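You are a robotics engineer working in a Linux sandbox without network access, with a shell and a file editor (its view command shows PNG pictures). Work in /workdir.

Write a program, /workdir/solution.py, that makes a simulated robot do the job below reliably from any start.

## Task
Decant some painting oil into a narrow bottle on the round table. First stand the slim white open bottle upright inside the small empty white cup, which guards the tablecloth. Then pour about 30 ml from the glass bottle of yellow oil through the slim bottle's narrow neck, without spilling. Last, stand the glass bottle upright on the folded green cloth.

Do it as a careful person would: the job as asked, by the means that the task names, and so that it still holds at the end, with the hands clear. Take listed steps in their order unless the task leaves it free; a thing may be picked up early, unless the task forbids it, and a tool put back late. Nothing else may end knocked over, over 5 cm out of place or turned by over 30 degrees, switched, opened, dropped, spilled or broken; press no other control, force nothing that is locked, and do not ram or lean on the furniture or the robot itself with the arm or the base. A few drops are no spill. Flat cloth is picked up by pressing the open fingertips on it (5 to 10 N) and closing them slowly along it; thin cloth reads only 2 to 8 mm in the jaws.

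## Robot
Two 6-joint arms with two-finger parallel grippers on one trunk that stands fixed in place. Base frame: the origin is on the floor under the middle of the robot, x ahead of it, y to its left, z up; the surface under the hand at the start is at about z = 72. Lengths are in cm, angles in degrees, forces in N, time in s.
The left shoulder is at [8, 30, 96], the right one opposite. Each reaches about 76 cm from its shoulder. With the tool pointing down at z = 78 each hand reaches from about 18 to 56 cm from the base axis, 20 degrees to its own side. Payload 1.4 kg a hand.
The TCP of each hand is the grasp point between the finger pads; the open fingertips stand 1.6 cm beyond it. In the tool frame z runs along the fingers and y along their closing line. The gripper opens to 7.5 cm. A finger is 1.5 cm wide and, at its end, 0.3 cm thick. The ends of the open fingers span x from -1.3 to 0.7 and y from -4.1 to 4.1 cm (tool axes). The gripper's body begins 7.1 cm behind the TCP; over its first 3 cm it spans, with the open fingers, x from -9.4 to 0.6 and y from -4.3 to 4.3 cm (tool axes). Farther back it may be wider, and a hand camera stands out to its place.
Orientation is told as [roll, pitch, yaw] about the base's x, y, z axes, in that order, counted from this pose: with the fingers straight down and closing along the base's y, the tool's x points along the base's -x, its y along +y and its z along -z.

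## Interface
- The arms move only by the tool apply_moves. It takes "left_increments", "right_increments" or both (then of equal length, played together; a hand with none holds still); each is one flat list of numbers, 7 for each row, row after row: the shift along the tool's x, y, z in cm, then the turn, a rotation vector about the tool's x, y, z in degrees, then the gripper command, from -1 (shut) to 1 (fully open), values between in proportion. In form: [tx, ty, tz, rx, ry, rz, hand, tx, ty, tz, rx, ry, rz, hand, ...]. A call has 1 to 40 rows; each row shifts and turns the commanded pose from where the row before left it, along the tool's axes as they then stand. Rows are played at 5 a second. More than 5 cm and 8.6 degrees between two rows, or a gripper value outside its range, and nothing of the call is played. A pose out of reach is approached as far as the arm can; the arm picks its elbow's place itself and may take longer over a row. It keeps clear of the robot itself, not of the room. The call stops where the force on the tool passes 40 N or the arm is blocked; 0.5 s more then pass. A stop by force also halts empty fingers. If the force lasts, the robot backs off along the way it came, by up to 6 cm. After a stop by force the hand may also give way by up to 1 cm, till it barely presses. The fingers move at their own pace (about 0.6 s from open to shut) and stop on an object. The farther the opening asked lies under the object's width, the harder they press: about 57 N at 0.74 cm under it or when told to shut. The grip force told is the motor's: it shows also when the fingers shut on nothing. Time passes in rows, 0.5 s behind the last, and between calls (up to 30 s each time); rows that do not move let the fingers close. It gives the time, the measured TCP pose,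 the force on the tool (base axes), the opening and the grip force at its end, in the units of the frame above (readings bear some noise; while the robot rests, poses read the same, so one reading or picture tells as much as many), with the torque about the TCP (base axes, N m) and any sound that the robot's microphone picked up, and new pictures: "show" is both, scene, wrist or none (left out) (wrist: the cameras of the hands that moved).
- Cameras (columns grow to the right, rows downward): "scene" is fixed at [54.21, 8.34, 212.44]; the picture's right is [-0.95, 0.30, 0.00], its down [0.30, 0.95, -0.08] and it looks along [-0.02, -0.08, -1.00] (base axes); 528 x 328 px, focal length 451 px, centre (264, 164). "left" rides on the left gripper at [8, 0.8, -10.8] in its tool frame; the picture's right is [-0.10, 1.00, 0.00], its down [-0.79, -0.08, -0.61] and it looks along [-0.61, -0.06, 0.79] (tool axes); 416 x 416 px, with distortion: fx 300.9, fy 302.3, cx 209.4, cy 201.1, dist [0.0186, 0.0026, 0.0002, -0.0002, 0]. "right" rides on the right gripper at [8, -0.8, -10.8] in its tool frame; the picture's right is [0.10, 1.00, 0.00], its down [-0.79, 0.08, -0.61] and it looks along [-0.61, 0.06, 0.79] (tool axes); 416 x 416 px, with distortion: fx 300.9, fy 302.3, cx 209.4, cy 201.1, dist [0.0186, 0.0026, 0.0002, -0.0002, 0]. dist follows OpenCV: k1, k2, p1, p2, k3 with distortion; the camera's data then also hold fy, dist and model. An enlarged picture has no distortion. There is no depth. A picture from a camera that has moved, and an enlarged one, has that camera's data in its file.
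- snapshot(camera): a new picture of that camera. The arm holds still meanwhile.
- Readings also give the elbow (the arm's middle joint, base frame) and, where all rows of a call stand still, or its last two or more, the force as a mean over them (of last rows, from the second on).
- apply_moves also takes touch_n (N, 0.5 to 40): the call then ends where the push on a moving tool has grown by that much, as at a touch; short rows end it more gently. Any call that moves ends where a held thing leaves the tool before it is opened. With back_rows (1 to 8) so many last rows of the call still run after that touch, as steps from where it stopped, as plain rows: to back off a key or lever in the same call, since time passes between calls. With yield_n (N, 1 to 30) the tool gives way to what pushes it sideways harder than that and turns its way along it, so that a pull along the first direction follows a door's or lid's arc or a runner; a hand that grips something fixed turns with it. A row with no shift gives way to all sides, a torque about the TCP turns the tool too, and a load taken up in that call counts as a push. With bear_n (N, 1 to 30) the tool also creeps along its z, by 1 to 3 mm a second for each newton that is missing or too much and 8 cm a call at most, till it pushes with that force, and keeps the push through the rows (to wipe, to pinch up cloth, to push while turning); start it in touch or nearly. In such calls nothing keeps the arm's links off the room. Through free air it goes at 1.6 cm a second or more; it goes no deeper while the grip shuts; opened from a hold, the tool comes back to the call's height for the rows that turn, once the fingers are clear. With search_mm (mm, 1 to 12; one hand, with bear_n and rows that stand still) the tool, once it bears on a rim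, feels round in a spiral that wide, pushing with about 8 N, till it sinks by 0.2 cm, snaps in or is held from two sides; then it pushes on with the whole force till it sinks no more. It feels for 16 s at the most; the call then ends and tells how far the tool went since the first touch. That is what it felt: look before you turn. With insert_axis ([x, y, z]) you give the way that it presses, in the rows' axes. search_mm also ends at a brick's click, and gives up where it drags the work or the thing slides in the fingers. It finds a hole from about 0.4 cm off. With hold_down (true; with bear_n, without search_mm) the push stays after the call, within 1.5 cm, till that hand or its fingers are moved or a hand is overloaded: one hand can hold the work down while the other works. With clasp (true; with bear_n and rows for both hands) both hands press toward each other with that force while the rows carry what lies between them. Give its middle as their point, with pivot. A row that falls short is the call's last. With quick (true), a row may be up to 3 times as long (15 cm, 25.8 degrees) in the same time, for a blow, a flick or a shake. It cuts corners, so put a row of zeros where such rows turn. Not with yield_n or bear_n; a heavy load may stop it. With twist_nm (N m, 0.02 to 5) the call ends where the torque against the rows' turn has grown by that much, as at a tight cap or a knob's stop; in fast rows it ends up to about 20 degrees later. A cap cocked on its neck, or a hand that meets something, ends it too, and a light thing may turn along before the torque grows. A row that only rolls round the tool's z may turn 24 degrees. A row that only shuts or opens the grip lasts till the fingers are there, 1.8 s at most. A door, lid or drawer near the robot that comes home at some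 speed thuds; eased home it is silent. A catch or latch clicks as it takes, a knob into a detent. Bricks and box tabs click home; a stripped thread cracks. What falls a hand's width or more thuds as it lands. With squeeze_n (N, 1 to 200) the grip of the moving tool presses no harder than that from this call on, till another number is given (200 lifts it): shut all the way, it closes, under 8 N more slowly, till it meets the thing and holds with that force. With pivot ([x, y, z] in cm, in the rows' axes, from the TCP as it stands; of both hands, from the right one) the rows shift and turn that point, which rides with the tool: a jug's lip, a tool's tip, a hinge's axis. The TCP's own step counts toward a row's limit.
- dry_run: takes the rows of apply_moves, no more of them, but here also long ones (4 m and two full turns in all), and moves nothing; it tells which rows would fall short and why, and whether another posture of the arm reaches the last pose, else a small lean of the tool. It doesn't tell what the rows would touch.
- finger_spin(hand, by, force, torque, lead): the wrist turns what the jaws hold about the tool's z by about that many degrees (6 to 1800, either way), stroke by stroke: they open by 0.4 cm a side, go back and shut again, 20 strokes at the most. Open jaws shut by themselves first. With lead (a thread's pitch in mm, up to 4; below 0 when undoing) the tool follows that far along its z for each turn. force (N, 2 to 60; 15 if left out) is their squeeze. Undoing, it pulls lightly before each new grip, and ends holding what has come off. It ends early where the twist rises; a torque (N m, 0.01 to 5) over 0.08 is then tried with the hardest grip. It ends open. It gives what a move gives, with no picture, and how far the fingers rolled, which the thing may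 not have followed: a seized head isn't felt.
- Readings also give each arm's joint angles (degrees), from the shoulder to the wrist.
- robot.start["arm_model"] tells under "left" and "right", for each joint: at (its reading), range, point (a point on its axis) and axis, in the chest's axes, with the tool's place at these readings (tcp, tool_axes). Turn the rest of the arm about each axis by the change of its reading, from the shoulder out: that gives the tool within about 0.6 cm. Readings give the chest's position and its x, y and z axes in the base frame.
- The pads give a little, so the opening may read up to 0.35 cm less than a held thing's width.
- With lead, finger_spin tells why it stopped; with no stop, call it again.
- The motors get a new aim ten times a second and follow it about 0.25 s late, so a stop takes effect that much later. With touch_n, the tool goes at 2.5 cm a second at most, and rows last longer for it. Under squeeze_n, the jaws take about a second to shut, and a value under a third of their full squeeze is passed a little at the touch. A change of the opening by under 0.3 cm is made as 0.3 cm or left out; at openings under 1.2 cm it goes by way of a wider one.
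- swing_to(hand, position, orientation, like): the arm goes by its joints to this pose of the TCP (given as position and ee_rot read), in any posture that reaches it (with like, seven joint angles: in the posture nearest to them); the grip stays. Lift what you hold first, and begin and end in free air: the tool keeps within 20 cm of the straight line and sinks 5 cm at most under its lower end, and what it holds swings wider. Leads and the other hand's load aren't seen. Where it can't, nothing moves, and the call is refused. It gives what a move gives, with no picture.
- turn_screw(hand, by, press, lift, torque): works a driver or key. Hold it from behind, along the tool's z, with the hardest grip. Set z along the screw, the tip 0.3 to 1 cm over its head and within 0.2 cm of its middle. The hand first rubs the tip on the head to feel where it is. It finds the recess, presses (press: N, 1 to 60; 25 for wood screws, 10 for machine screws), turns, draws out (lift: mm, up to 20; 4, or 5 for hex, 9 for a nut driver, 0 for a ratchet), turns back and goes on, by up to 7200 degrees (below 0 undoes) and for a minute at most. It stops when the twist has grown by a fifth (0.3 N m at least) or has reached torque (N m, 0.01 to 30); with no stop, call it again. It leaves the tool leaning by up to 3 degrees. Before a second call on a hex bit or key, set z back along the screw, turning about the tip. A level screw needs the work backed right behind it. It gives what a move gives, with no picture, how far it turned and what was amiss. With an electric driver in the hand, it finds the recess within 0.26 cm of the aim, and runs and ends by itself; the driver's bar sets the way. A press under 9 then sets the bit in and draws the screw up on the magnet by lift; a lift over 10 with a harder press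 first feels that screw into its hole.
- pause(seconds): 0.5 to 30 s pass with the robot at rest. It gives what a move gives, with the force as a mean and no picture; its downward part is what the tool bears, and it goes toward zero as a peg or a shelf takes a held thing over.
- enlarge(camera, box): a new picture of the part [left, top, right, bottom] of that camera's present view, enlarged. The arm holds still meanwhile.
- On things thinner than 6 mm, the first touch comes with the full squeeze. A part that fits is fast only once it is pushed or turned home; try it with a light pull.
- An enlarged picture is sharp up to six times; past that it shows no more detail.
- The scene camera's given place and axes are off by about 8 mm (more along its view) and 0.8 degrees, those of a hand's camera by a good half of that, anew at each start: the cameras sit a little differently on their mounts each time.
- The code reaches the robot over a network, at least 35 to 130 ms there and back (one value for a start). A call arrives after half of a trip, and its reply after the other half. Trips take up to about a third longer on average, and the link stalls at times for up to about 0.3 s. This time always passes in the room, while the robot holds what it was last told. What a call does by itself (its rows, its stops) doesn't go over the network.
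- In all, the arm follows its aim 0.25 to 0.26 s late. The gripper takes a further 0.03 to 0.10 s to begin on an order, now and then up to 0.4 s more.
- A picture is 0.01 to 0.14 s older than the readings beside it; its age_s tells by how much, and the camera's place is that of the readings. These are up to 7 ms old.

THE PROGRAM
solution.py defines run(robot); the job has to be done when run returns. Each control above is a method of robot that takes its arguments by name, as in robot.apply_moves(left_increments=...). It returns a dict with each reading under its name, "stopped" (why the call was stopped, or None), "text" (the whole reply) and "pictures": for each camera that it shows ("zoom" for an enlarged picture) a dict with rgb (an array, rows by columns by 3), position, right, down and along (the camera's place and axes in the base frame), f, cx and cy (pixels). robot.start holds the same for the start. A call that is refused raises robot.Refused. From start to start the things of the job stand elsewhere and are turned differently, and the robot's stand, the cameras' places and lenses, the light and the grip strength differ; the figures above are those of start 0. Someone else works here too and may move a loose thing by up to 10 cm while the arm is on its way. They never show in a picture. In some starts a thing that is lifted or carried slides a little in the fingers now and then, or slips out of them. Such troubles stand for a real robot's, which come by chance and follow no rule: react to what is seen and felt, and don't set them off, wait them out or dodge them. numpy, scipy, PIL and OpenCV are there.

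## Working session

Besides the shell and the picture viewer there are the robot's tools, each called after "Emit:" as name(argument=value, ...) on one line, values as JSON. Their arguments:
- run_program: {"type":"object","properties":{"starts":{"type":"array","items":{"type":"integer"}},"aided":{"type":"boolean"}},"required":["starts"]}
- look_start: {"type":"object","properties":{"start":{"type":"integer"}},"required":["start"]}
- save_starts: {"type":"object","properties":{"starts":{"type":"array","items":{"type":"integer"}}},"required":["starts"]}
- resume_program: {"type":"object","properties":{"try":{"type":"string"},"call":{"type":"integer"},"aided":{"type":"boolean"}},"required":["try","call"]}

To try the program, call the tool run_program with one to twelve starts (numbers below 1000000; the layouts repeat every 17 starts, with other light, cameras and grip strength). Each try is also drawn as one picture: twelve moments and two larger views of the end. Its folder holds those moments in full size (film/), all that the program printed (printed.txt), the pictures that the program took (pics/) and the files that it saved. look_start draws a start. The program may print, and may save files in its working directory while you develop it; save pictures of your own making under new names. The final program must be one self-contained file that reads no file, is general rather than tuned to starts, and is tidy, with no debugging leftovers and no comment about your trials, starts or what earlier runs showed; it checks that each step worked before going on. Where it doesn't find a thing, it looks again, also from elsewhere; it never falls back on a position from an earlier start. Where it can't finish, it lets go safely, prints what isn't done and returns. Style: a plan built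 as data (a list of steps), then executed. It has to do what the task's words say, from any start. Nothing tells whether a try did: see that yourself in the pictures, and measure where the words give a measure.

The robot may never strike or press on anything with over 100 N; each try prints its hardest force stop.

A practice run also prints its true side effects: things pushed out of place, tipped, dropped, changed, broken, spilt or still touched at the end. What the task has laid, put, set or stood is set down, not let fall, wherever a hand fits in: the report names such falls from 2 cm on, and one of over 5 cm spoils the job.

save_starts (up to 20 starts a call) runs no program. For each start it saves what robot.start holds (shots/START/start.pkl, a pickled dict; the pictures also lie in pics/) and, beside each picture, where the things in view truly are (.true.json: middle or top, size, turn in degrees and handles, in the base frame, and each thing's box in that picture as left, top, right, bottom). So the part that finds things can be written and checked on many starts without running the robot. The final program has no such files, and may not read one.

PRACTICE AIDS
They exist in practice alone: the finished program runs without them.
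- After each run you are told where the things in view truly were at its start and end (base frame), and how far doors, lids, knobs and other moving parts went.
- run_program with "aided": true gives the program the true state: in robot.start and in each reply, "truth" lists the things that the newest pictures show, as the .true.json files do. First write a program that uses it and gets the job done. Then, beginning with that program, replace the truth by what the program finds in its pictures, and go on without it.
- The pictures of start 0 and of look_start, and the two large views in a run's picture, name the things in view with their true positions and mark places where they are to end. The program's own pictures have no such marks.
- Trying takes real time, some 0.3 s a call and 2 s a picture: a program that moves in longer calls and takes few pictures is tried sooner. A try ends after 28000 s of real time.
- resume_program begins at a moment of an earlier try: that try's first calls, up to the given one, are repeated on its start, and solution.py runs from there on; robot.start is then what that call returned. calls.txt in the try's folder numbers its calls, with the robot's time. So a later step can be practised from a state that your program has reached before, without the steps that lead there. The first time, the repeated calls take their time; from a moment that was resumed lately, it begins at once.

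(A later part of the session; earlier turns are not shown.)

View /workdir/dev/m.png

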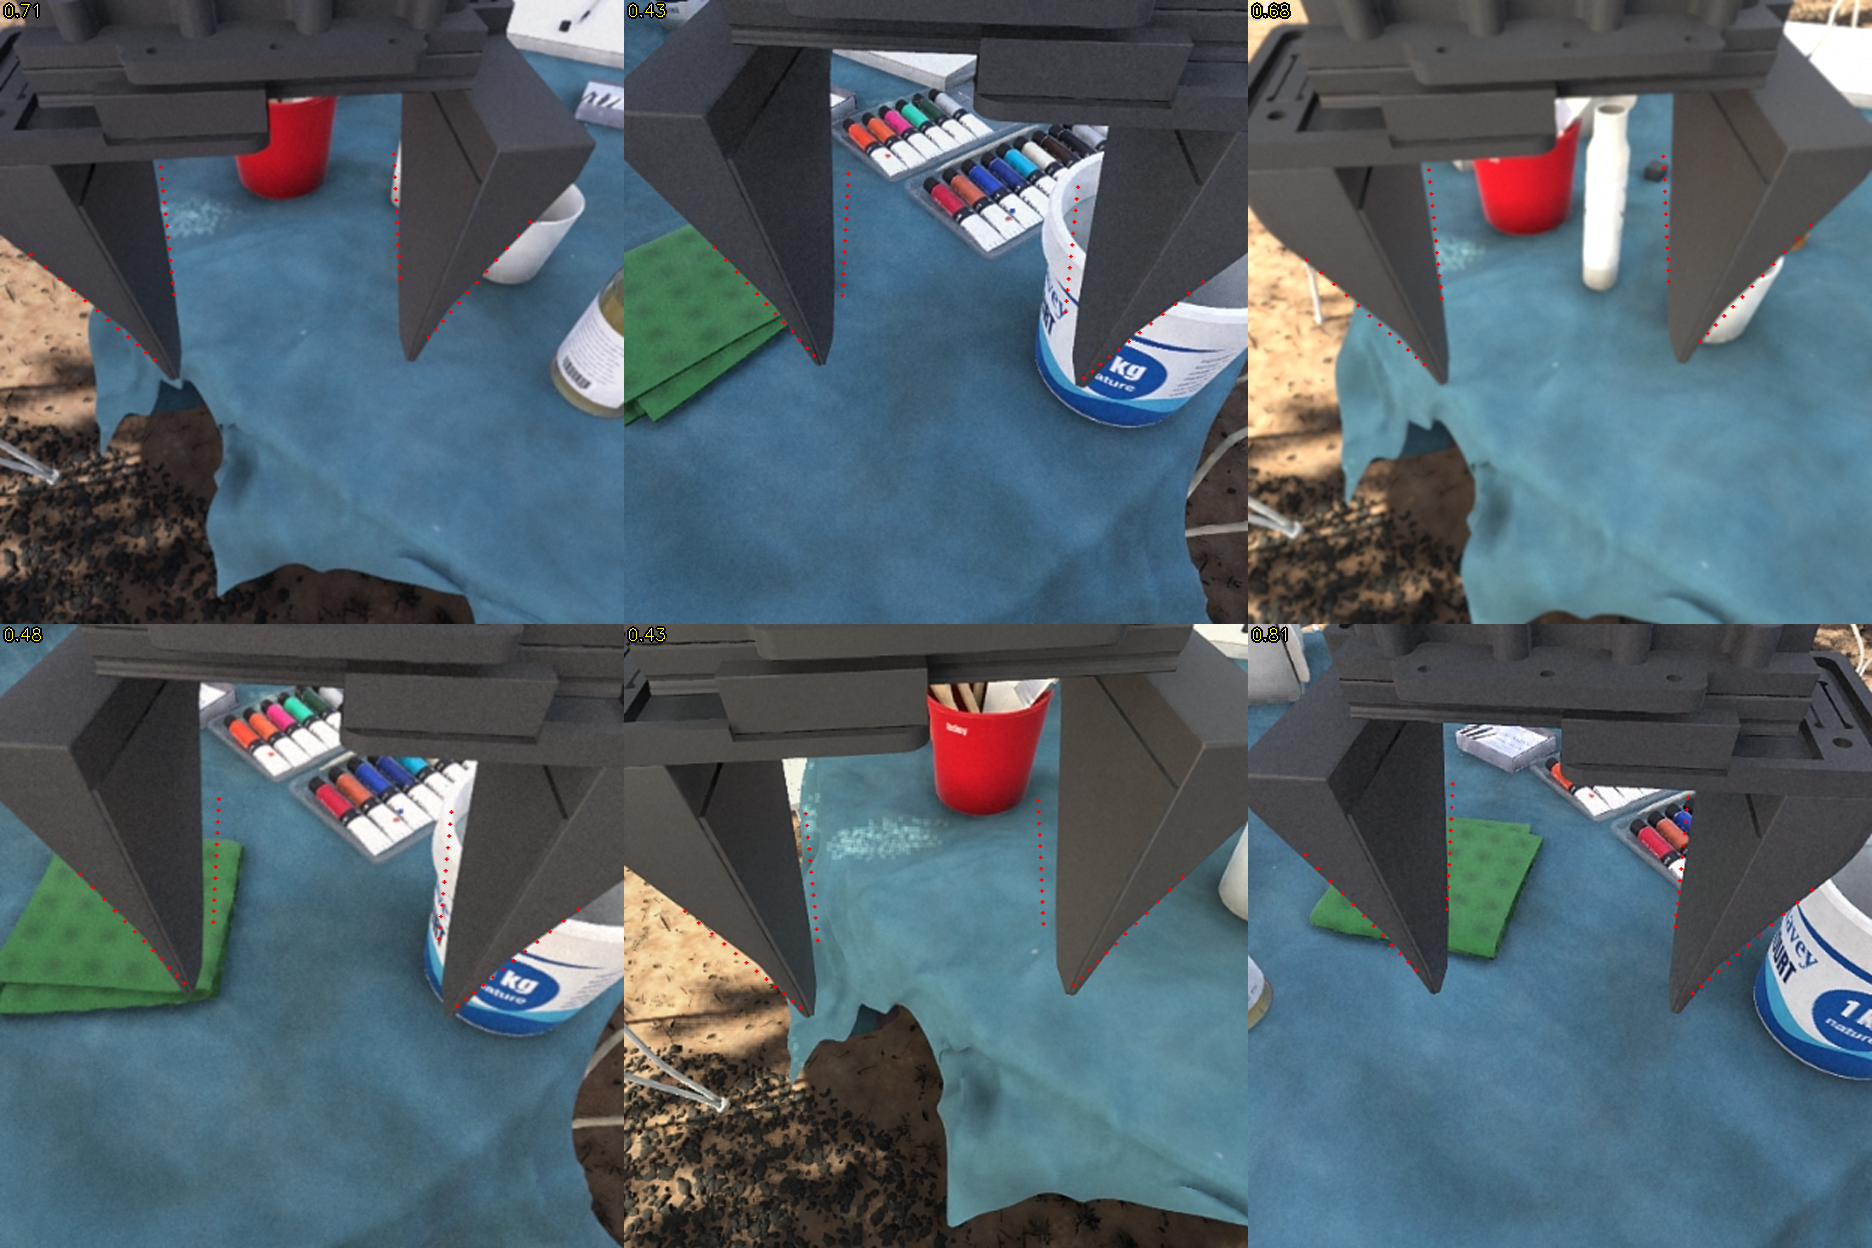

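```bash
cd /workdir; ls; ls dev dev/parts; cat dev/parts/a_geometry.py dev/parts/b_things.py
```

```text
dev
pics
runs
shots
solution.py
start0
dev:
__pycache__
build.sh
draw.py
e1.py
e2.py
e3.py
e4.py
e5.py
e6.py
fr.py
grid.py
kin.py
m.png
m1.png
mont.py
ov0.png
ov1.png
ov2.png
overview.py
parts
prog.py
rb.py
rect.py
scan.py
t_col.py
t_crop.py
t_fing.py
t_scene.py
vol.py

dev/parts:
a_geometry.py
b_things.py
c_vision.py
"""Stand the slim bottle in the cup, pour 30 ml of oil into it, stand the oil bottle on the cloth.

Lengths are in cm, angles in degrees and volumes in ml; places are in the robot's base frame.
"""
import math
from dataclasses import dataclass
from itertools import product
from typing import Callable, NamedTuple

import cv2
import numpy as np
from scipy import ndimage

X, Y, UP = np.eye(3)
TABLE = 72.0
DOSE = 30.0


class Trouble(Exception):
    """Something did not go as it should have."""


# ---------------------------------------------------------------- geometry

def unit(v):
    return v / (np.linalg.norm(v, axis=-1, keepdims=True) + 1e-12)


def sin(angle):
    return math.sin(math.radians(angle))


def cos(angle):
    return math.cos(math.radians(angle))


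def heading(angle):
    return np.array([cos(angle), sin(angle), 0.0])


def bearing(v):
    return math.degrees(math.atan2(v[1], v[0]))


def apart(a, b):
    """Level distance between two places."""
    return math.hypot(a[0] - b[0], a[1] - b[1])


def turn(vector):
    return cv2.Rodrigues(np.radians(np.asarray(vector, float)))[0]


def turn_vector(matrix):
    return np.degrees(cv2.Rodrigues(matrix)[0].ravel())


def ramp(value, low, high):
    return np.clip((value - low) / (high - low), 0, 1)


class Pose:
    """A place p with axes R. A thing's pose has its origin at the foot and z along its axis."""

    def __init__(self, p=(0, 0, 0), R=np.eye(3)):
        self.p, self.R = np.asarray(p, float), R

    def __matmul__(self, other):
        if isinstance(other, Pose):
            return Pose(self @ other.p, self.R @ other.R)
        return self.p + other @ self.R.T

    def inverse(self):
        return Pose(-self.p @ self.R, self.R.T)

    def moved(self, shift):
        return Pose(self.p + shift, self.R)

    def turned(self, vector, pivot):
        R = turn(vector)
        return Pose(pivot + R @ (self.p - pivot), R @ self.R)

    def at(self, height):
        return self.p + height * self.R[:, 2]

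    @property
    def tilt(self):
        return math.degrees(math.acos(np.clip(self.R[2, 2], -1, 1)))

    def path_to(self, other, stride, swing):
        """Poses on the straight way to another one, at most stride cm and swing degrees apart."""
        shift, vector = other.p - self.p, turn_vector(self.R.T @ other.R)
        n = int(max(np.linalg.norm(shift) / stride, np.linalg.norm(vector) / swing)) + 1
        return [Pose(self.p + shift * k / n, self.R @ turn(vector * k / n)) for k in range(1, n + 1)]


def hand_axes(yaw, pitch, roll=0.0):
    """Tool axes with the fingers raised by pitch from straight down, toward the heading yaw."""
    return turn(yaw * UP) @ turn(-pitch * Y) @ turn(roll * X) @ np.diag([-1.0, 1.0, -1.0])


# ---------------------------------------------------------------- the things

class Side(NamedTuple):
    """The two flanks of a cone's section, from radius r0 at height h0 to r1 at h1."""
    r0: float
    h0: float
    r1: float
    h1: float
    weight: float = 1.0

    def trace(self, eye):
        n = max(2, round((self.h1 - self.h0) / 0.45))
        share = np.tile((np.arange(n) + 0.5) / n, 2)
        r, h = self.r0 + share * (self.r1 - self.r0), self.h0 + share * (self.h1 - self.h0)
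        slope = (self.r1 - self.r0) / (self.h1 - self.h0)
        graze = (r + slope * (eye[:, 2:] - h)) / (np.hypot(eye[:, :1], eye[:, 1:2]) + 1e-6)
        angle = np.arctan2(eye[:, 1:2], eye[:, :1]) + np.repeat([1, -1], n) * np.arccos(np.clip(graze, -1, 1))
        radial = np.stack([np.cos(angle), np.sin(angle), 0 * angle], -1)
        points = r[:, None] * radial + h[:, None] * UP
        along = (UP + slope * radial) * (self.h1 - self.h0) / n
        return points, along, radial - slope * UP, self.weight * (np.abs(graze) < 1)


class Ring(NamedTuple):
    """A circle: the 'top' or 'foot' edge of a solid, the 'upper' or 'lower' edge of a band, or a 'hole'."""
    r: float
    h: float
    kind: str
    weight: float = 1.0

    def trace(self, eye):
        n = 36
        angle = np.arange(n) * 2 * np.pi / n
        radial = np.stack([np.cos(angle), np.sin(angle), 0 * angle], -1)
        facing = eye @ radial.T > self.r
        rise = np.repeat((eye[:, 2:] - self.h) / (np.hypot(eye[:, :1], eye[:, 1:2]) + 1e-6), n, 1)
        seen, outward = {
            "top": (facing != (rise > 0), radial + UP),
            "foot": (facing == (rise > 0), radial - UP),
            "upper": (facing, UP),
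            "lower": (facing, -UP),
            "hole": (rise > 0.3, -radial),
        }[self.kind]
        along = np.cross(UP, radial) * 2 * np.pi * self.r / n
        spread = np.zeros((len(eye), n, 1))
        return spread + self.r * radial + self.h * UP, spread + along, spread + outward, self.weight * seen


class Crease(NamedTuple):
    """A straight edge, with a direction that leads out of the body."""
    start: tuple
    end: tuple
    outward: tuple

    def trace(self, eye):
        n = 12
        along = np.subtract(self.end, self.start) / n
        spread = np.zeros((len(eye), n, 1))
        points = spread + self.start + (np.arange(n)[:, None] + 0.5) * along
        return points, spread + along, spread + self.outward, np.ones((len(eye), n))


class Shape(NamedTuple):
    """Edges, and the discs (radius, height) of the body that may lie before or behind them."""
    edges: tuple
    discs: tuple = ()

    def outline(self, eye):
        """For eyes in the thing's own frame: points on the edges, their outward normals square
        to the line of sight, and the visible length of edge that each point stands for."""
        traces = []
        for edge in self.edges:
            points, along, outward, weight = edge.trace(eye)
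            across = np.cross(unit(points - eye[:, None]), along)
            normals = unit(across) * np.sign(np.sum(across * outward, -1, keepdims=True))
            length = weight * np.linalg.norm(across, axis=-1)
            rays = points + 0.1 * normals - eye[:, None]
            for r, h in self.discs if getattr(edge, "kind", "") != "hole" else ():
                hits = eye[:, None] + rays * (h - eye[:, None, 2:]) / (rays[..., 2:] + 1e-9)
                length = length * (np.hypot(hits[..., 0], hits[..., 1]) > r)
            traces.append((points, normals, length))
        return (np.concatenate(part, 1) for part in zip(*traces))


class Cue(NamedTuple):
    """A colour map is high at depths inside a shape's outline and lower, by full, at beyond outside it."""
    colour: str
    shape: Shape
    depths: tuple
    beyond: float = None
    full: float = 1.0


@dataclass(frozen=True, eq=False)
class Thing:
    """A round thing: cues to search it by, and the shape of its white parts to measure it by."""
    name: str
    radius: float
    height: float
    cues: tuple = ()
    shape: Shape = None


SLIM_HEIGHT, CUP_FLOOR, COLLAR_HEIGHT = 15.0, 0.4, 12.1
SLIM_DISCS = ((1.42, 0.05), (1.47, 7.5), (1.47, 10.0), (1.47, 12.0), (1.06, SLIM_HEIGHT))
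SLIM_HOLE = (Ring(0.93, SLIM_HEIGHT, "hole"),)
SLIM_TOP = (Ring(1.47, 12.0, "top"), Side(1.47, 12.0, 1.06, 13.0), Side(1.06, 13.0, 1.06, SLIM_HEIGHT),
            Ring(1.06, SLIM_HEIGHT, "top"))
SLIM_UPPER = (Side(1.5, 7.5, 1.48, 12.0),) + SLIM_TOP
SLIM_WHOLE = (Ring(1.42, 0.05, "foot"), Side(1.48, 0.2, 1.5, 7.5)) + SLIM_UPPER
CUP_SHAPE = Shape((Ring(2.85, 0.05, "foot"), Side(2.9, 0.2, 3.65, 7.0), Ring(3.65, 7.0, "top")),
                  ((2.85, 0.05), (3.65, 7.0)))
COLLAR = (Ring(1.48, 11.85, "foot"), Side(1.48, 11.85, 1.48, 12.35), Ring(1.48, 12.35, "top"))
LABEL = (Ring(2.9, 1.6, "lower", 0.4), Side(2.9, 1.6, 2.9, 7.4, 0.4), Ring(2.9, 7.4, "upper", 0.4))
OIL_BODY = Shape((Ring(2.75, 0.4, "foot"), Side(2.85, 0.4, 2.85, 7.6), Ring(2.8, 7.6, "top")),
                 ((2.75, 0.4), (2.8, 7.6)))

SLIM = Thing("slim bottle", 1.5, SLIM_HEIGHT,
             (Cue("white", Shape(SLIM_WHOLE, SLIM_DISCS), (0.5,), 0.6),
              Cue("light", Shape(SLIM_HOLE), (0.15,), 0.6, 0.06)),
             Shape(SLIM_WHOLE + SLIM_HOLE, SLIM_DISCS))
CUP = Thing("cup", 3.7, 7.0, (Cue("white", CUP_SHAPE, (0.4, 0.8, 2.0), 0.6),), CUP_SHAPE)
OIL = Thing("oil bottle", 2.9, 14.3,
            (Cue("solid", OIL_BODY, (0.6,), 0.7),
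             Cue("oil", Shape((Ring(2.0, 7.5, "top"), Ring(2.0, 7.5, "foot"))), (0.0,), None, 0.5),
             Cue("light", Shape(COLLAR), (0.12,), 0.4, 0.2)),
            Shape(COLLAR + LABEL))
CLOTH = Thing("green cloth", 11.0, 2.1)
```

```bash
cd /workdir/dev; cat parts/c_vision.py; cat t_fing.py; cat draw.py; cat build.sh
```

```text
# ---------------------------------------------------------------- pictures

class Sighting(NamedTuple):
    """seen is the pose as the camera's readings have it; place is the foot's position with the
    camera's lean taken out; quality is the share of the outline that lies on edges."""
    seen: Pose
    place: np.ndarray
    quality: float


class View:
    """A picture with its camera and the colour maps that things are told by."""

    def __init__(self, picture, shift=0.0, pivot=None):
        self.eye = np.array(picture["position"], float) + shift
        self.pivot = self.eye if pivot is None else pivot
        self.axes = np.array([picture["right"], picture["down"], picture["along"]], float)
        self.focal = np.array([picture["f"], picture.get("fy", picture["f"])])
        self.centre = np.array([picture["cx"], picture["cy"]]) - 0.5
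        self.bulge = picture.get("dist", (0.0,))[0]
        rgb = cv2.GaussianBlur(np.asarray(picture["rgb"], np.float32), (0, 0), 0.7) + 6
        r, g, b = rgb.transpose(2, 0, 1)
        self.size = np.array(r.shape[::-1])
        low, high = rgb.min(2), rgb.max(2)
        cyan = (g + b - 2 * r) / (g + b + 2 * r)
        tablecloth = (cyan > 0.17) & (b > g)
        tint, shade = ((np.median(cyan[tablecloth]), np.median(r[tablecloth])) if tablecloth.mean() > 0.02
                       else (0.3, 60.0))
        solid = 1 - ramp(cyan / tint, 0.4, 0.7)
        white = ramp(low / shade, 1.05, 1.55) * ramp(low / high, 0.55, 0.7) * solid
        self.maps = {
            "light": np.sqrt(low / 255),
            "solid": solid,
            "white": white,
            "oil": ramp((g - b) / (g + b), -0.06, 0.02) * (1 - white) * solid,
            "dark": 1 - np.sqrt(high / 255),
            "green": ramp((g - np.maximum(r, b)) / g, 0.15, 0.3),
            "amber": (r - b) / (r + b + 20),
        }

    def project(self, points):
        local = (points - self.eye) @ self.axes.T
        xy = local[..., :2] / np.maximum(local[..., 2:], 0.1)
        return self.centre + self.focal * xy * (1 + self.bulge * np.sum(xy * xy, -1, keepdims=True))

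    def sample(self, image, points):
        """The image's values at these places; nan outside the picture."""
        uv = self.project(points)
        return ndimage.map_coordinates(image, [uv[..., 1], uv[..., 0]], order=1, cval=np.nan)

    def match(self, thing, feet, R=np.eye(3)):
        """How well (0 to 1) the thing would explain the picture with its foot at each of these places."""
        worth = self.sample(self.maps["solid"], feet + 0.45 * thing.height * R[:, 2]) > 0.5
        scores, feet = worth.astype(float), feet[worth]
        for cue in thing.cues if worth.any() else ():
            points, normals, length = cue.shape.outline((self.eye - feet) @ R)

            def colour(out):
                return self.sample(self.maps[cue.colour], feet[:, None] + (points + out * normals) @ R.T)

            value = np.mean([colour(-d) for d in cue.depths], 0) - (colour(cue.beyond) if cue.beyond else 0)
            whole, shown = length.sum(1), np.sum(length * np.isfinite(value), 1)
            mean = np.nansum(length * value, 1) / np.maximum(shown, 0.8 * whole + 1e-6)
            scores[worth] *= np.where(whole > 0, np.clip(mean / cue.full, 0.1, 1), 1)
        return scores

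    def fit(self, shape, expected, pivot, spread, reach=0.7, offset=0.0, colour="light"):
        """Pull an outline onto the picture's edges. The pose may shift from the expected one
        and lean about pivot; spread holds the likely size of each (x, y, z, lean)."""
        sigma = np.array([*spread, spread[3], 1e-3])
        state = np.concatenate([np.zeros(3) + offset, np.zeros(3)])
        pixel = np.linalg.norm(expected.at(8) - self.eye) / self.focal[0]
        fine = max(0.06, 1.5 * pixel)
        for span in np.geomspace(max(reach, 2 * fine), 2 * fine, 7):
            pose = expected.moved(state[:3]).turned(state[3:], pivot)
            points, normals, length = (a[0] for a in shape.outline((pose.inverse() @ self.eye)[None]))
            points, normals = pose @ points, normals @ pose.R.T
            image = cv2.GaussianBlur(self.maps[colour], (0, 0), max(0.5, span / pixel / 10))
            gaps, strength = self._nearest_edges(image, points, normals, span)
            whole = length.sum()
            shown = np.sum(length * np.isfinite(gaps))
            gaps, strength = np.nan_to_num(gaps), np.nan_to_num(strength)
            slopes = np.hstack([normals, np.radians(np.cross(points - pivot, normals))])
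            change = np.zeros(6)
            for _ in range(6):
                agree = 1 / (1 + ((gaps - slopes @ change) / (0.3 * span)) ** 2) ** 2
                weight = length * strength * agree / (0.5 * fine) ** 2
                change = np.linalg.solve((slopes.T * weight) @ slopes + np.diag(sigma ** -2),
                                         (slopes.T * weight) @ gaps - state / sigma ** 2)
            state += change
        close = np.abs(gaps - slopes @ change) < fine
        quality = np.sum(length * strength * close) / max(shown, 0.6 * whole, 1e-6)
        return Sighting(expected.moved(state[:3]).turned(state[3:], pivot), expected.p + state[:3], quality)

    def _nearest_edges(self, image, points, normals, span):
        """Along each normal: how far off the image falls most steeply, and how clearly (0 to 1)."""
        steps = np.linspace(-1.25, 1.25, 31) * span
        values = self.sample(image, points[:, None] + steps[:, None] * normals[:, None])
        fall = np.nan_to_num(values[:, :-4] - values[:, 4:])
        fall = np.maximum(fall, -0.35 * fall)
        steps, rows = steps[2:-2], np.arange(len(points))
        peak = (fall[:, 1:-1] >= fall[:, :-2]) & (fall[:, 1:-1] > fall[:, 2:])
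        merit = peak * np.sqrt(fall[:, 1:-1]) * np.exp(-0.5 * (steps[1:-1] / (0.8 * span)) ** 2)
        k = merit.argmax(1) + 1
        before, top, after = fall[rows, k - 1], fall[rows, k], fall[rows, k + 1]
        nudge = np.clip(0.5 * (after - before) / (2 * top - before - after + 1e-9), -0.5, 0.5)
        gaps = np.where(np.isfinite(values).all(1), steps[k] + nudge * (steps[1] - steps[0]), np.nan)
        return gaps, ramp(top, 0.008, 0.04) * (merit.max(1) > 0) * np.isfinite(gaps)


def grid(centre, *axes):
    """Places around centre; each axis is (direction, half width, step)."""
    places = np.array(centre, float)[None]
    for direction, half, step in axes:
        n = round(half / step)
        places = (places[:, None] + np.arange(-n, n + 1)[:, None] * step * direction).reshape(-1, 3)
    return places

import pickle
from draw import *
from scipy.optimize import least_squares
np.set_printoptions(suppress=True,linewidth=200,precision=2)
def fingers(q):
    return Shape(tuple(e for s in(1,-1) for e in(
        Crease((0.7,s*q[0],1.3),(0.7,s*q[1],-3.5),(0,s,0)),
        Crease((q[2],s*3.75,1.0),(q[3],s*3.75,-2.0),(0,-s,0)))))
q=np.array([4.1,5.7,-1.5,-4.7])
S=[pickle.load(open(f'../shots/{s}/start.pkl','rb')) for s in range(17)]
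for it in range(4):
    D=[];ims=[];T=[]
    for st in S:
        for h in('left','right'):
            v=View(st['pictures'][h]);tp=tool_pose(st,h)
            f=v.fit(fingers(q),tp,tp.p,(0.4,0.4,0.4,0.3),0.9,colour='dark');T.append(np.r_[(f.place-tp.p)@tp.R,f.quality])
            P,N,L=(a[0] for a in fingers(q).outline((f.seen.inverse()@v.eye)[None]))
            g,w=v._nearest_edges(v.maps['dark'],f.seen@P,N@f.seen.R.T,0.2);D.append(np.where(w>0.5,g,np.nan))
            ims.append(overlay(st['pictures'][h],v,[(fingers(q),f.seen,(255,0,0))],1.5,'%.2f'%f.quality))
    T=np.array(T);print(q,T[0::2].mean(0),T[1::2].mean(0),T.std(0),T[:,3].min());M=np.nanmedian(D,0).reshape(4,12);print(M)
    break
sheet(ims[:6],3)
from prog import *
from PIL import Image
from scipy.spatial.transform import Rotation as Rot
def tool_pose(r,h): return Pose(r[h+'_position'],Rot.from_euler('xyz',r[h+'_ee_rot'],degrees=True).as_matrix()@np.diag([-1.,1,-1]))
def overlay(pic,v,items,k=2,text=''):
    im=cv2.resize(np.ascontiguousarray(pic['rgb']),None,fx=k,fy=k,interpolation=cv2.INTER_CUBIC)
    for shape,pose,col in items:
        if isinstance(shape,np.ndarray): P=pose@shape
        else:
            P,N,L=(a[0] for a in shape.outline((pose.inverse()@v.eye)[None]));P=pose@P[L>0]
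        for u in (v.project(P)+0.5)*k-0.5:
            if np.abs(u).max()<5000: cv2.circle(im,tuple(int(x) for x in np.round(u*4)),5,col,-1,cv2.LINE_AA,2)
    if im.shape[0]==im.shape[1]: im=np.ascontiguousarray(im[::-1,::-1])
    cv2.putText(im,text,(3,16),0,0.55,(0,0,0),3);cv2.putText(im,text,(3,16),0,0.55,(255,255,0),1)
    return im
def sheet(ims,cols,out='/workdir/dev/m.png'):
    H=max(i.shape[0] for i in ims);ims=[np.pad(i,((0,H-i.shape[0]),(0,0),(0,0))) for i in ims]
    rows=[np.hstack(ims[i:i+cols]) for i in range(0,len(ims),cols)];W=max(r.shape[1] for r in rows)
    Image.fromarray(np.vstack([np.pad(r,((0,0),(0,W-r.shape[1]),(0,0))) for r in rows])).save(out)
#!/bin/bash
cd /workdir/dev; cat parts/*.py > prog.py
```

```bash
cd /workdir/dev; cat kin.py rb.py e4.py vol.py
```

```text
import numpy as np
from scipy.spatial.transform import Rotation as Rot
R0=np.diag([-1.,1,-1])
def rot(ee): return Rot.from_euler('xyz',ee,degrees=True).as_matrix()@R0
def ee(R): return Rot.from_matrix(R@R0.T).as_euler('xyz',degrees=True)
def rv(v): return Rot.from_rotvec(v,degrees=True).as_matrix()
def tool(yaw,theta): return rv([0,0,yaw])@rv([0,-theta,0])@R0
def fk(m,q,chest):
    R=np.eye(3);t=np.zeros(3)
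    for a,p,q0,qi in zip(m['axis'],m['point'],m['at'],q):
        Rj=rv(np.array(a)*(qi-q0));p=np.array(p)
        t=t+R@(p-Rj@p);R=R@Rj
    return R@np.array(m['tcp'])+t+chest,R@np.array(m['tool_axes']).T
UP=np.array([0,0,1.])
def unit(v): return np.asarray(v,float)/np.linalg.norm(v)
def heading(a): return np.array([np.cos(np.radians(a)),np.sin(np.radians(a)),0])
def logr(R): return Rot.from_matrix(R).as_rotvec(degrees=True)
class Kin:
    def __init__(s,start,h):
        m=start['arm_model'][h];P=np.array(m['point'])+start['chest position'];A=np.array(m['axis']);q=m['at']
        s.base=np.array([P[0][0],P[0][1],P[1][2]]);s.off=np.linalg.norm((P[1]-P[0])[:2])
        s.sign=np.sign(A[0][2])
        W=P[6]+A[6]*((P[5]-P[6])@A[6])
        s.L=[np.linalg.norm(P[3]-P[1]),np.linalg.norm(P[4]-P[3]),np.linalg.norm(W-P[4])]
        d=P[4]-P[3];s.bend=np.degrees(np.arctan2(np.hypot(d[0],d[1]),d[2]))-q[1]-q[3]
        s.w=np.array(m['tool_axes'])@(W-np.array(m['tcp'])-start['chest position'])
    def ik(s,p,R):
        W=p+R@s.w-s.base;psi=np.arctan2(W[1],W[0]);r=np.array([np.cos(psi),np.sin(psi),0]);n=np.cross(UP,r)
        z=R[:,2];d=unit(z-(z@n)*n);f4=np.degrees(np.arctan2(d@r,d[2]))%360
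        x=np.cross(n,d);roll=np.arctan2(R[:,0]@np.cross(z,x),R[:,0]@x)
        v=W-s.off*r-s.L[2]*d;D=np.linalg.norm(v);a,b=s.L[:2]
        e=np.arccos(np.clip((D*D-a*a-b*b)/(2*a*b),-1,1))
        q2=np.degrees(np.arctan2(v@r,v[2])-np.arctan2(b*np.sin(e),a+b*np.cos(e)));q3=np.degrees(e)-s.bend
        return np.array([np.degrees(psi),q2,q3,f4-q2-q3,np.degrees(np.arcsin(z@n)),np.degrees(roll)]),a+b-D
    def fk(s,q):
        r=heading(q[0]);n=np.cross(UP,r)
        D=lambda a: np.sin(np.radians(a))*r+np.cos(np.radians(a))*UP
        d=D(q[1]+q[2]+q[3])
        W=s.base+s.off*r+s.L[0]*D(q[1])+s.L[1]*D(q[1]+q[2]+s.bend)+s.L[2]*d
        z=np.cos(np.radians(q[4]))*d+np.sin(np.radians(q[4]))*n;x=np.cross(n,d)
        R=np.stack([x,np.cross(z,x),z],1)@rv([0,0,q[5]])
        return W-R@s.w,R
    def canon(s,q): return np.array([s.sign*q[0],q[1],q[3],q[4],s.sign*(90-q[5]),s.sign*q[6]])
def proj(c,p):
    d=np.array(p)-c['position'];z=d@c['along']
    return np.stack([c['cx']+c['f']*(d@c['right'])/z,c['cy']+c.get('fy',c['f'])*(d@c['down'])/z],-1)
LO=np.array([-140,-88,2,-88,-88,-118.]);HI=np.array([140,118,175,88,88,118.])
def margin(k,p,R):
    q,m=k.ik(p,R);return min((q-LO).min(),(HI-q).min(),m*3),q,m
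def pourR(phi,sig,t,beta,side):
    """bottle's top toward heading phi; hand on side (+1: left of that heading), raised by sig"""
    a=np.cos(np.radians(t))*UP+np.sin(np.radians(t))*heading(phi)
    l=heading(phi+90*side);o=np.cross(a,heading(phi+90));o=o*np.sign(o[2])
    w=np.cos(np.radians(sig))*l+np.sin(np.radians(sig))*o
    b=np.radians(beta);z=-np.sin(b)*a-np.cos(b)*w;x=np.cos(b)*a-np.sin(b)*w
    return np.stack([x,np.cross(z,x),z],1),a,-o
import pickle,numpy as np
from kin import *
np.set_printoptions(suppress=True,linewidth=200,precision=2)
class Rb:
    def __init__(s,robot):
        s.r=robot;s.last=robot.start;s.log=[]
        s.cmd={h:s.read(h) for h in('left','right')}
        s.g={'left':1,'right':1};s.k={h:Kin(robot.start,h) for h in s.g};s.truth={};s.note(robot.start);s.quiet=False
    def note(s,r,tag=''):
        for t in r.get('truth') or []:
            if 'centre' in t: s.truth[t['name']]=t
        r=dict(r);r['tag']=tag;r['cmd']=dict(s.cmd);s.log.append(r)
    def T(s,n): return [t for k,t in s.truth.items() if k.startswith(n)][0]
    def P(s,n): return np.array(s.T(n)['centre'])
    def read(s,h): return np.array(s.last[h+'_position']),rot(s.last[h+'_ee_rot'])
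    def path(s,h,poses,show='none',rest=0,tag='',**kw):
        p0,Ra=s.cmd[h];rows=[]
        for p,R in poses:
            rows.append(list(Ra.T@(p-p0))+list(logr(Ra.T@R))+[s.g[h]]);p0,Ra=p,R
        rows+=[[0,0,0,0,0,0,s.g[h]]]*rest
        for i in range(0,len(rows),40):
            r=s.r.apply_moves(**{h+'_increments':[float(x) for row in rows[i:i+40] for x in row]},show=show if i+40>=len(rows) else 'none',**kw)
        s.cmd[h]=(p0,Ra);s.last=r;s.note(r,tag)
        qc,m=s.k[h].ik(p0,Ra);qa=s.k[h].canon(r[h+'_joint angles'])
        if not s.quiet: print(len(s.log)-1,tag,h[0],'t',r['clock'],'err',(np.array(r[h+'_position'])-p0),'F',r[h+'_ft_force'],'q',qa.round(0),'dq',(qa-qc).round(1),'op',r[h+'_opening'],r['stopped'] or '')
        return r
    def go(s,h,p,R,step=3,ang=7,**kw):
        p0,Ra=s.cmd[h];p=np.array(p,float);w=logr(Ra.T@R)
        n=max(1,int(np.ceil(max(np.linalg.norm(p-p0)/step,np.linalg.norm(w)/ang))))
        return s.path(h,[(p0+(p-p0)*i/n,Ra@rv(w*i/n)) for i in range(1,n+1)],**kw)
    def zoom(s,cam,p,half,tag=''):
        c=s.cam(cam);u=proj(c,p);asp=528/328 if cam=='scene' else 1
        W,H=(528,328) if cam=='scene' else (416,416)
        u=np.clip(u,[half*asp,half],[W-half*asp,H-half])
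        r=s.r.enlarge(camera=cam,box=[int(u[0]-half*asp),int(u[1]-half),int(u[0]+half*asp),int(u[1]+half)]);s.note(r,tag);return r
    def cam(s,cam):
        c=dict(s.r.start['pictures'][cam])
        if cam=='scene': return c
        p0,Ra=np.array(s.r.start[cam+'_position']),rot(s.r.start[cam+'_ee_rot']);p,R=s.read(cam)
        c['position']=p+R@Ra.T@(c['position']-p0)
        for k in('right','down','along'): c[k]=R@Ra.T@c[k]
        return c
    def snap(s,cam,tag=''):
        r=s.r.snapshot(camera=cam);s.note(r,tag);return r
    def save(s): pickle.dump(s.log,open('log.pkl','wb'))

STIFF=np.array([80,80,80,10,10,10.]);FRIC=np.array([.25,.85,.55,.55,.25,.25])
class Rc(Rb):
    def __init__(s,robot):
        super().__init__(robot)
        s.q={h:s.qread(h) for h in s.g};s.mass={h:0 for h in s.g};s.com={h:np.zeros(3) for h in s.g};s.bias={h:np.zeros(6) for h in s.g}
    def qread(s,h): return s.k[h].ik(*s.read(h))[0]
    def sag(s,h,q):
        def z(q):
            p,R=s.k[h].fk(q);return (p+R@s.com[h])[2]/100
        J=np.array([(z(q+d)-z(q-d))/np.radians(1) for d in np.eye(6)*0.5])
        return np.degrees(-9.81*J/STIFF)
    def follow(s,h,qs,**kw):
        prev=s.qread(h);poses=[];sg=np.zeros(6)
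        for q in qs:
            d=q-prev;sg=np.where(abs(d)>0.03,np.sign(d),sg);prev=np.where(abs(d)>0.03,q,prev)
            c=q-s.mass[h]*s.sag(h,q)+FRIC*sg-s.bias[h];poses.append(s.k[h].fk(np.clip(c,LO+.3,HI-.3)))
        if s.mass[h]>0.1: poses+=[poses[-1],s.k[h].fk(np.clip(c-FRIC*sg,LO+.3,HI-.3))]
        full=[];p0,Ra=s.cmd[h]
        for p,R in poses:
            w=logr(Ra.T@R);n=int(max(np.linalg.norm(p-p0)/4.8,np.linalg.norm(w)/8.3))+1
            full+=[(p0+(p-p0)*i/n,Ra@rv(w*i/n)) for i in range(1,n+1)];p0,Ra=p,R
        qu=s.quiet;s.quiet=True;r=s.path(h,full,**kw);s.quiet=qu;s.q[h]=qs[-1]
        s.log[-1].update(hand=h,qdes=qs[-1],sg=sg,qcmd=c,sag=s.sag(h,q),mass=s.mass[h])
        e=s.qread(h)-qs[-1]
        note=[l for l in r['text'].split('\n') if 'reach' in l or 'stopped' in l]
        if not s.quiet: print(len(s.log)-1,kw.get('tag',''),h[0],'t',r['clock'],'err',(s.read(h)[0]-s.k[h].fk(qs[-1])[0]),'q',qs[-1].round(0),'dq',e.round(1),'op',r[h+'_opening'],*note)
        return r
    def line(s,h,p,R,step=2.,ang=5,**kw):
        p0,Ra=s.k[h].fk(s.q[h]);p=np.array(p,float);w=logr(Ra.T@R)
        n=max(1,int(np.ceil(max(np.linalg.norm(p-p0)/step,np.linalg.norm(w)/ang))))
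        return s.follow(h,[s.k[h].ik(p0+(p-p0)*i/n,Ra@rv(w*i/n))[0] for i in range(1,n+1)],**kw)
    def joint(s,h,p,R,step=4.,**kw):
        q0=s.q[h];q=s.k[h].ik(np.array(p,float),R)[0];n=int(np.abs(q-q0).max()/step)+2
        return s.follow(h,[q0+(q-q0)*(1-np.cos(np.pi*i/n))/2 for i in range(1,n+1)],**kw)
def az(b,h,p):
    d=p-b.k[h].base;return np.degrees(np.arctan2(d[1],d[0]))
def tr(b,n):
    t=b.T(n);print('   TRUE',n,t['centre'],t['yaw'],t['tilt'],t['foot_top_z'])
def aim(b,h,eye,target):
    d=unit(target-eye);yaw=np.degrees(np.arctan2(d[1],d[0]));R=tool(yaw,np.degrees(np.arcsin(d[2]))+90-37.7)
    return eye-R@np.array([8,0,-10.8]),R
from rb import *
def run(robot):
    b=Rc(robot)
    try: main(b)
    finally: b.save()
def slim_step(b):
    oil,slim,cup,cloth=[b.P(n) for n in('linseed','empty var','mixing','folded')]
    h='left';yaw=az(b,h,slim);d=heading(yaw);g=np.array([*slim[:2],83.5]);R=tool(yaw,60)
    b.line(h,[42,28,98],tool(-5,30))
    b.line(h,g-8*d+8*UP,R)
    b.line(h,g-8*d,R,show='wrist')
    b.line(h,g,R,step=1.5)
    b.g[h]=-1;b.path(h,[],rest=3,squeeze_n=20,tag='grip');b.mass[h]=0.02
    b.line(h,g+9.5*UP,R,step=1.5,tag='lift')
    yaw=az(b,h,cup);d=heading(yaw);R=tool(yaw,60);g=np.array([*cup[:2],93.])
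    b.line(h,g,R,step=1.5,show='both',tag='over');tr(b,'empty')
    g[:2]+=(cup-b.P('empty'))[:2]
    b.line(h,g-8*UP,R,step=1.5,tag='in')
    b.line(h,g-9.3*UP,R,step=0.3,show='wrist',tag='down');tr(b,'empty')
    b.g[h]=1;b.path(h,[],rest=4,tag='open');b.mass[h]=0
    b.line(h,g-9*d-6*UP,R,show='both');tr(b,'empty')
    b.line(h,g-16*d+4*UP,tool(yaw,45))
BETA=42;H=7.
def oil_pick(b):
    oil=b.P('linseed');h='right';g=np.array([*oil[:2],72+H])
    m,yaw=max((margin(b.k[h],g,tool(y+180,BETA-90))[0],y) for y in range(40,160));R=tool(yaw+180,BETA-90);d=heading(yaw)
    b.line(h,[39,-25,98],tool(10,0))
    b.joint(h,g-9*d+9*UP,R,show='both')
    b.line(h,g-7*d+2*UP,R,show='wrist')
    b.line(h,g,R,step=1.2,show='wrist')
    b.g[h]=-1;b.path(h,[],rest=6,show='wrist',tag='grip');tr(b,'lins')
    p,Rr=b.read(h);b.ax=Rr.T@UP;b.cen=Rr.T@(b.P('lins')-p);print(b.ax,b.cen)
    b.mass[h]=0.32;b.com[h]=b.cen-1.5*b.ax
    b.line(h,g+7*UP,R,step=1.,show='both',tag='lift');tr(b,'lins')
    return g,R
def main(b):
    slim_step(b);mouth=np.array([*b.P('empty')[:2],87.4])
    b.joint('left',*aim(b,'left',mouth+30*heading(108)+3*UP,mouth),show='wrist')
    g,Rg=oil_pick(b);h='right'
    def pose(phi,sig,t,lip):
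        R,a,dn=pourR(phi,sig,t,BETA,1);return lip-1.2*dn-7.15*a-R@b.cen,R
    lip=mouth+1.1*UP
    m,phi,sig=max((min(margin(b.k[h],*pose(phi,sig,t,lip))[0] for t in(60,75,88)),phi,sig) for phi in range(120,180,5) for sig in range(0,30,5));print(m,phi,sig)
    u=heading(phi);lip=lip-0.3*u
    def lipnow():
        p,Rr=b.read(h);a=Rr@b.ax;o=unit(a*(a@UP)-UP);return b.P('lins')+7.15*a+1.2*o
    b.line(h,*pose(phi,sig,45,lip+6*UP-6*heading(az(b,h,lip))),step=1.5,ang=4,show='both');tr(b,'lins')
    b.line(h,*pose(phi,sig,60,lip+2*UP),step=1.,ang=3,show='both');tr(b,'lins')
    corr=lip+2*UP-lipnow();print(corr)
    for t in (62,68,74,77,78,79,80,81,82,83,84,85,85,85,85,78,65):
        b.line(h,*pose(phi,sig,t,lip+corr),step=0.5,ang=2,show='wrist',tag=str(t))
        b.zoom('left',mouth+UP,50,tag=str(t));e=lip-lipnow();print('   lip err',e,b.T('lins')['tilt']);corr+=0.5*e
        if t==83: b.zoom('scene',mouth,40)
    b.line(h,*pose(phi,sig,45,lip+6*UP-6*heading(az(b,h,lip))),step=1.5,ang=4)
    b.line(h,g+7*UP,Rg,step=1.5,ang=4,show='both');tr(b,'lins')
    b.snap('scene');b.joint('left',*aim(b,'left',g+25*heading(125)+12*UP,g+7*UP),show='wrist');b.zoom('left',g+7*UP,90)
import numpy as np
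from scipy.optimize import brentq
h=np.arange(0.375,14.3,0.05);r=np.interp(h,[0,8.55,10.02,11.87,14.3],[2.74,2.74,2.47,1.14,1.14])
def V(t,lev):  # lev: surface height above collar centre
    t=np.radians(t);d=np.clip((lev-(h-12.1)*np.cos(t))/np.sin(t)/r,-1,1)
    return (r*r*(np.pi-np.arccos(d)+d*np.sqrt(1-d*d))).sum()*0.05
def lip(t): return 2.2*np.cos(np.radians(t))-1.14*np.sin(np.radians(t))
if __name__=='__main__':
  for fill in(6.3,6.7,7,8.3,9.3,9.8):
    v=V(0.01,fill-12.1);on=brentq(lambda t:V(t,lip(t)+0.15)-v,20,110);en=brentq(lambda t:V(t,lip(t)+0.5)-v+30,20,110)
    L=lambda t,v:brentq(lambda l:V(t,l)-v,-12,5)
    t0=on-4;o=[]
    for dt,dl in((3,0),(-3,0),(0,.2),(0,-.2)):
        o.append(V(t0+dt,L(t0,v)+dl)-V(en+dt,L(en,v-30)+dl))
    o2=[V(t0+dt,L(t0,v))-V(t0+dt,L(t0,v-30)) for dt in(3,-3)]
    print(fill,'V %.0f onset %.1f end %.1f'%(v,on,en),'area %.0f'%((V(on,L(on,v)+.01)-v)*100),np.round(o,1),np.round(o2,1),'level at 45/55: %.2f %.2f'%(L(45,v),L(55,v)))
```

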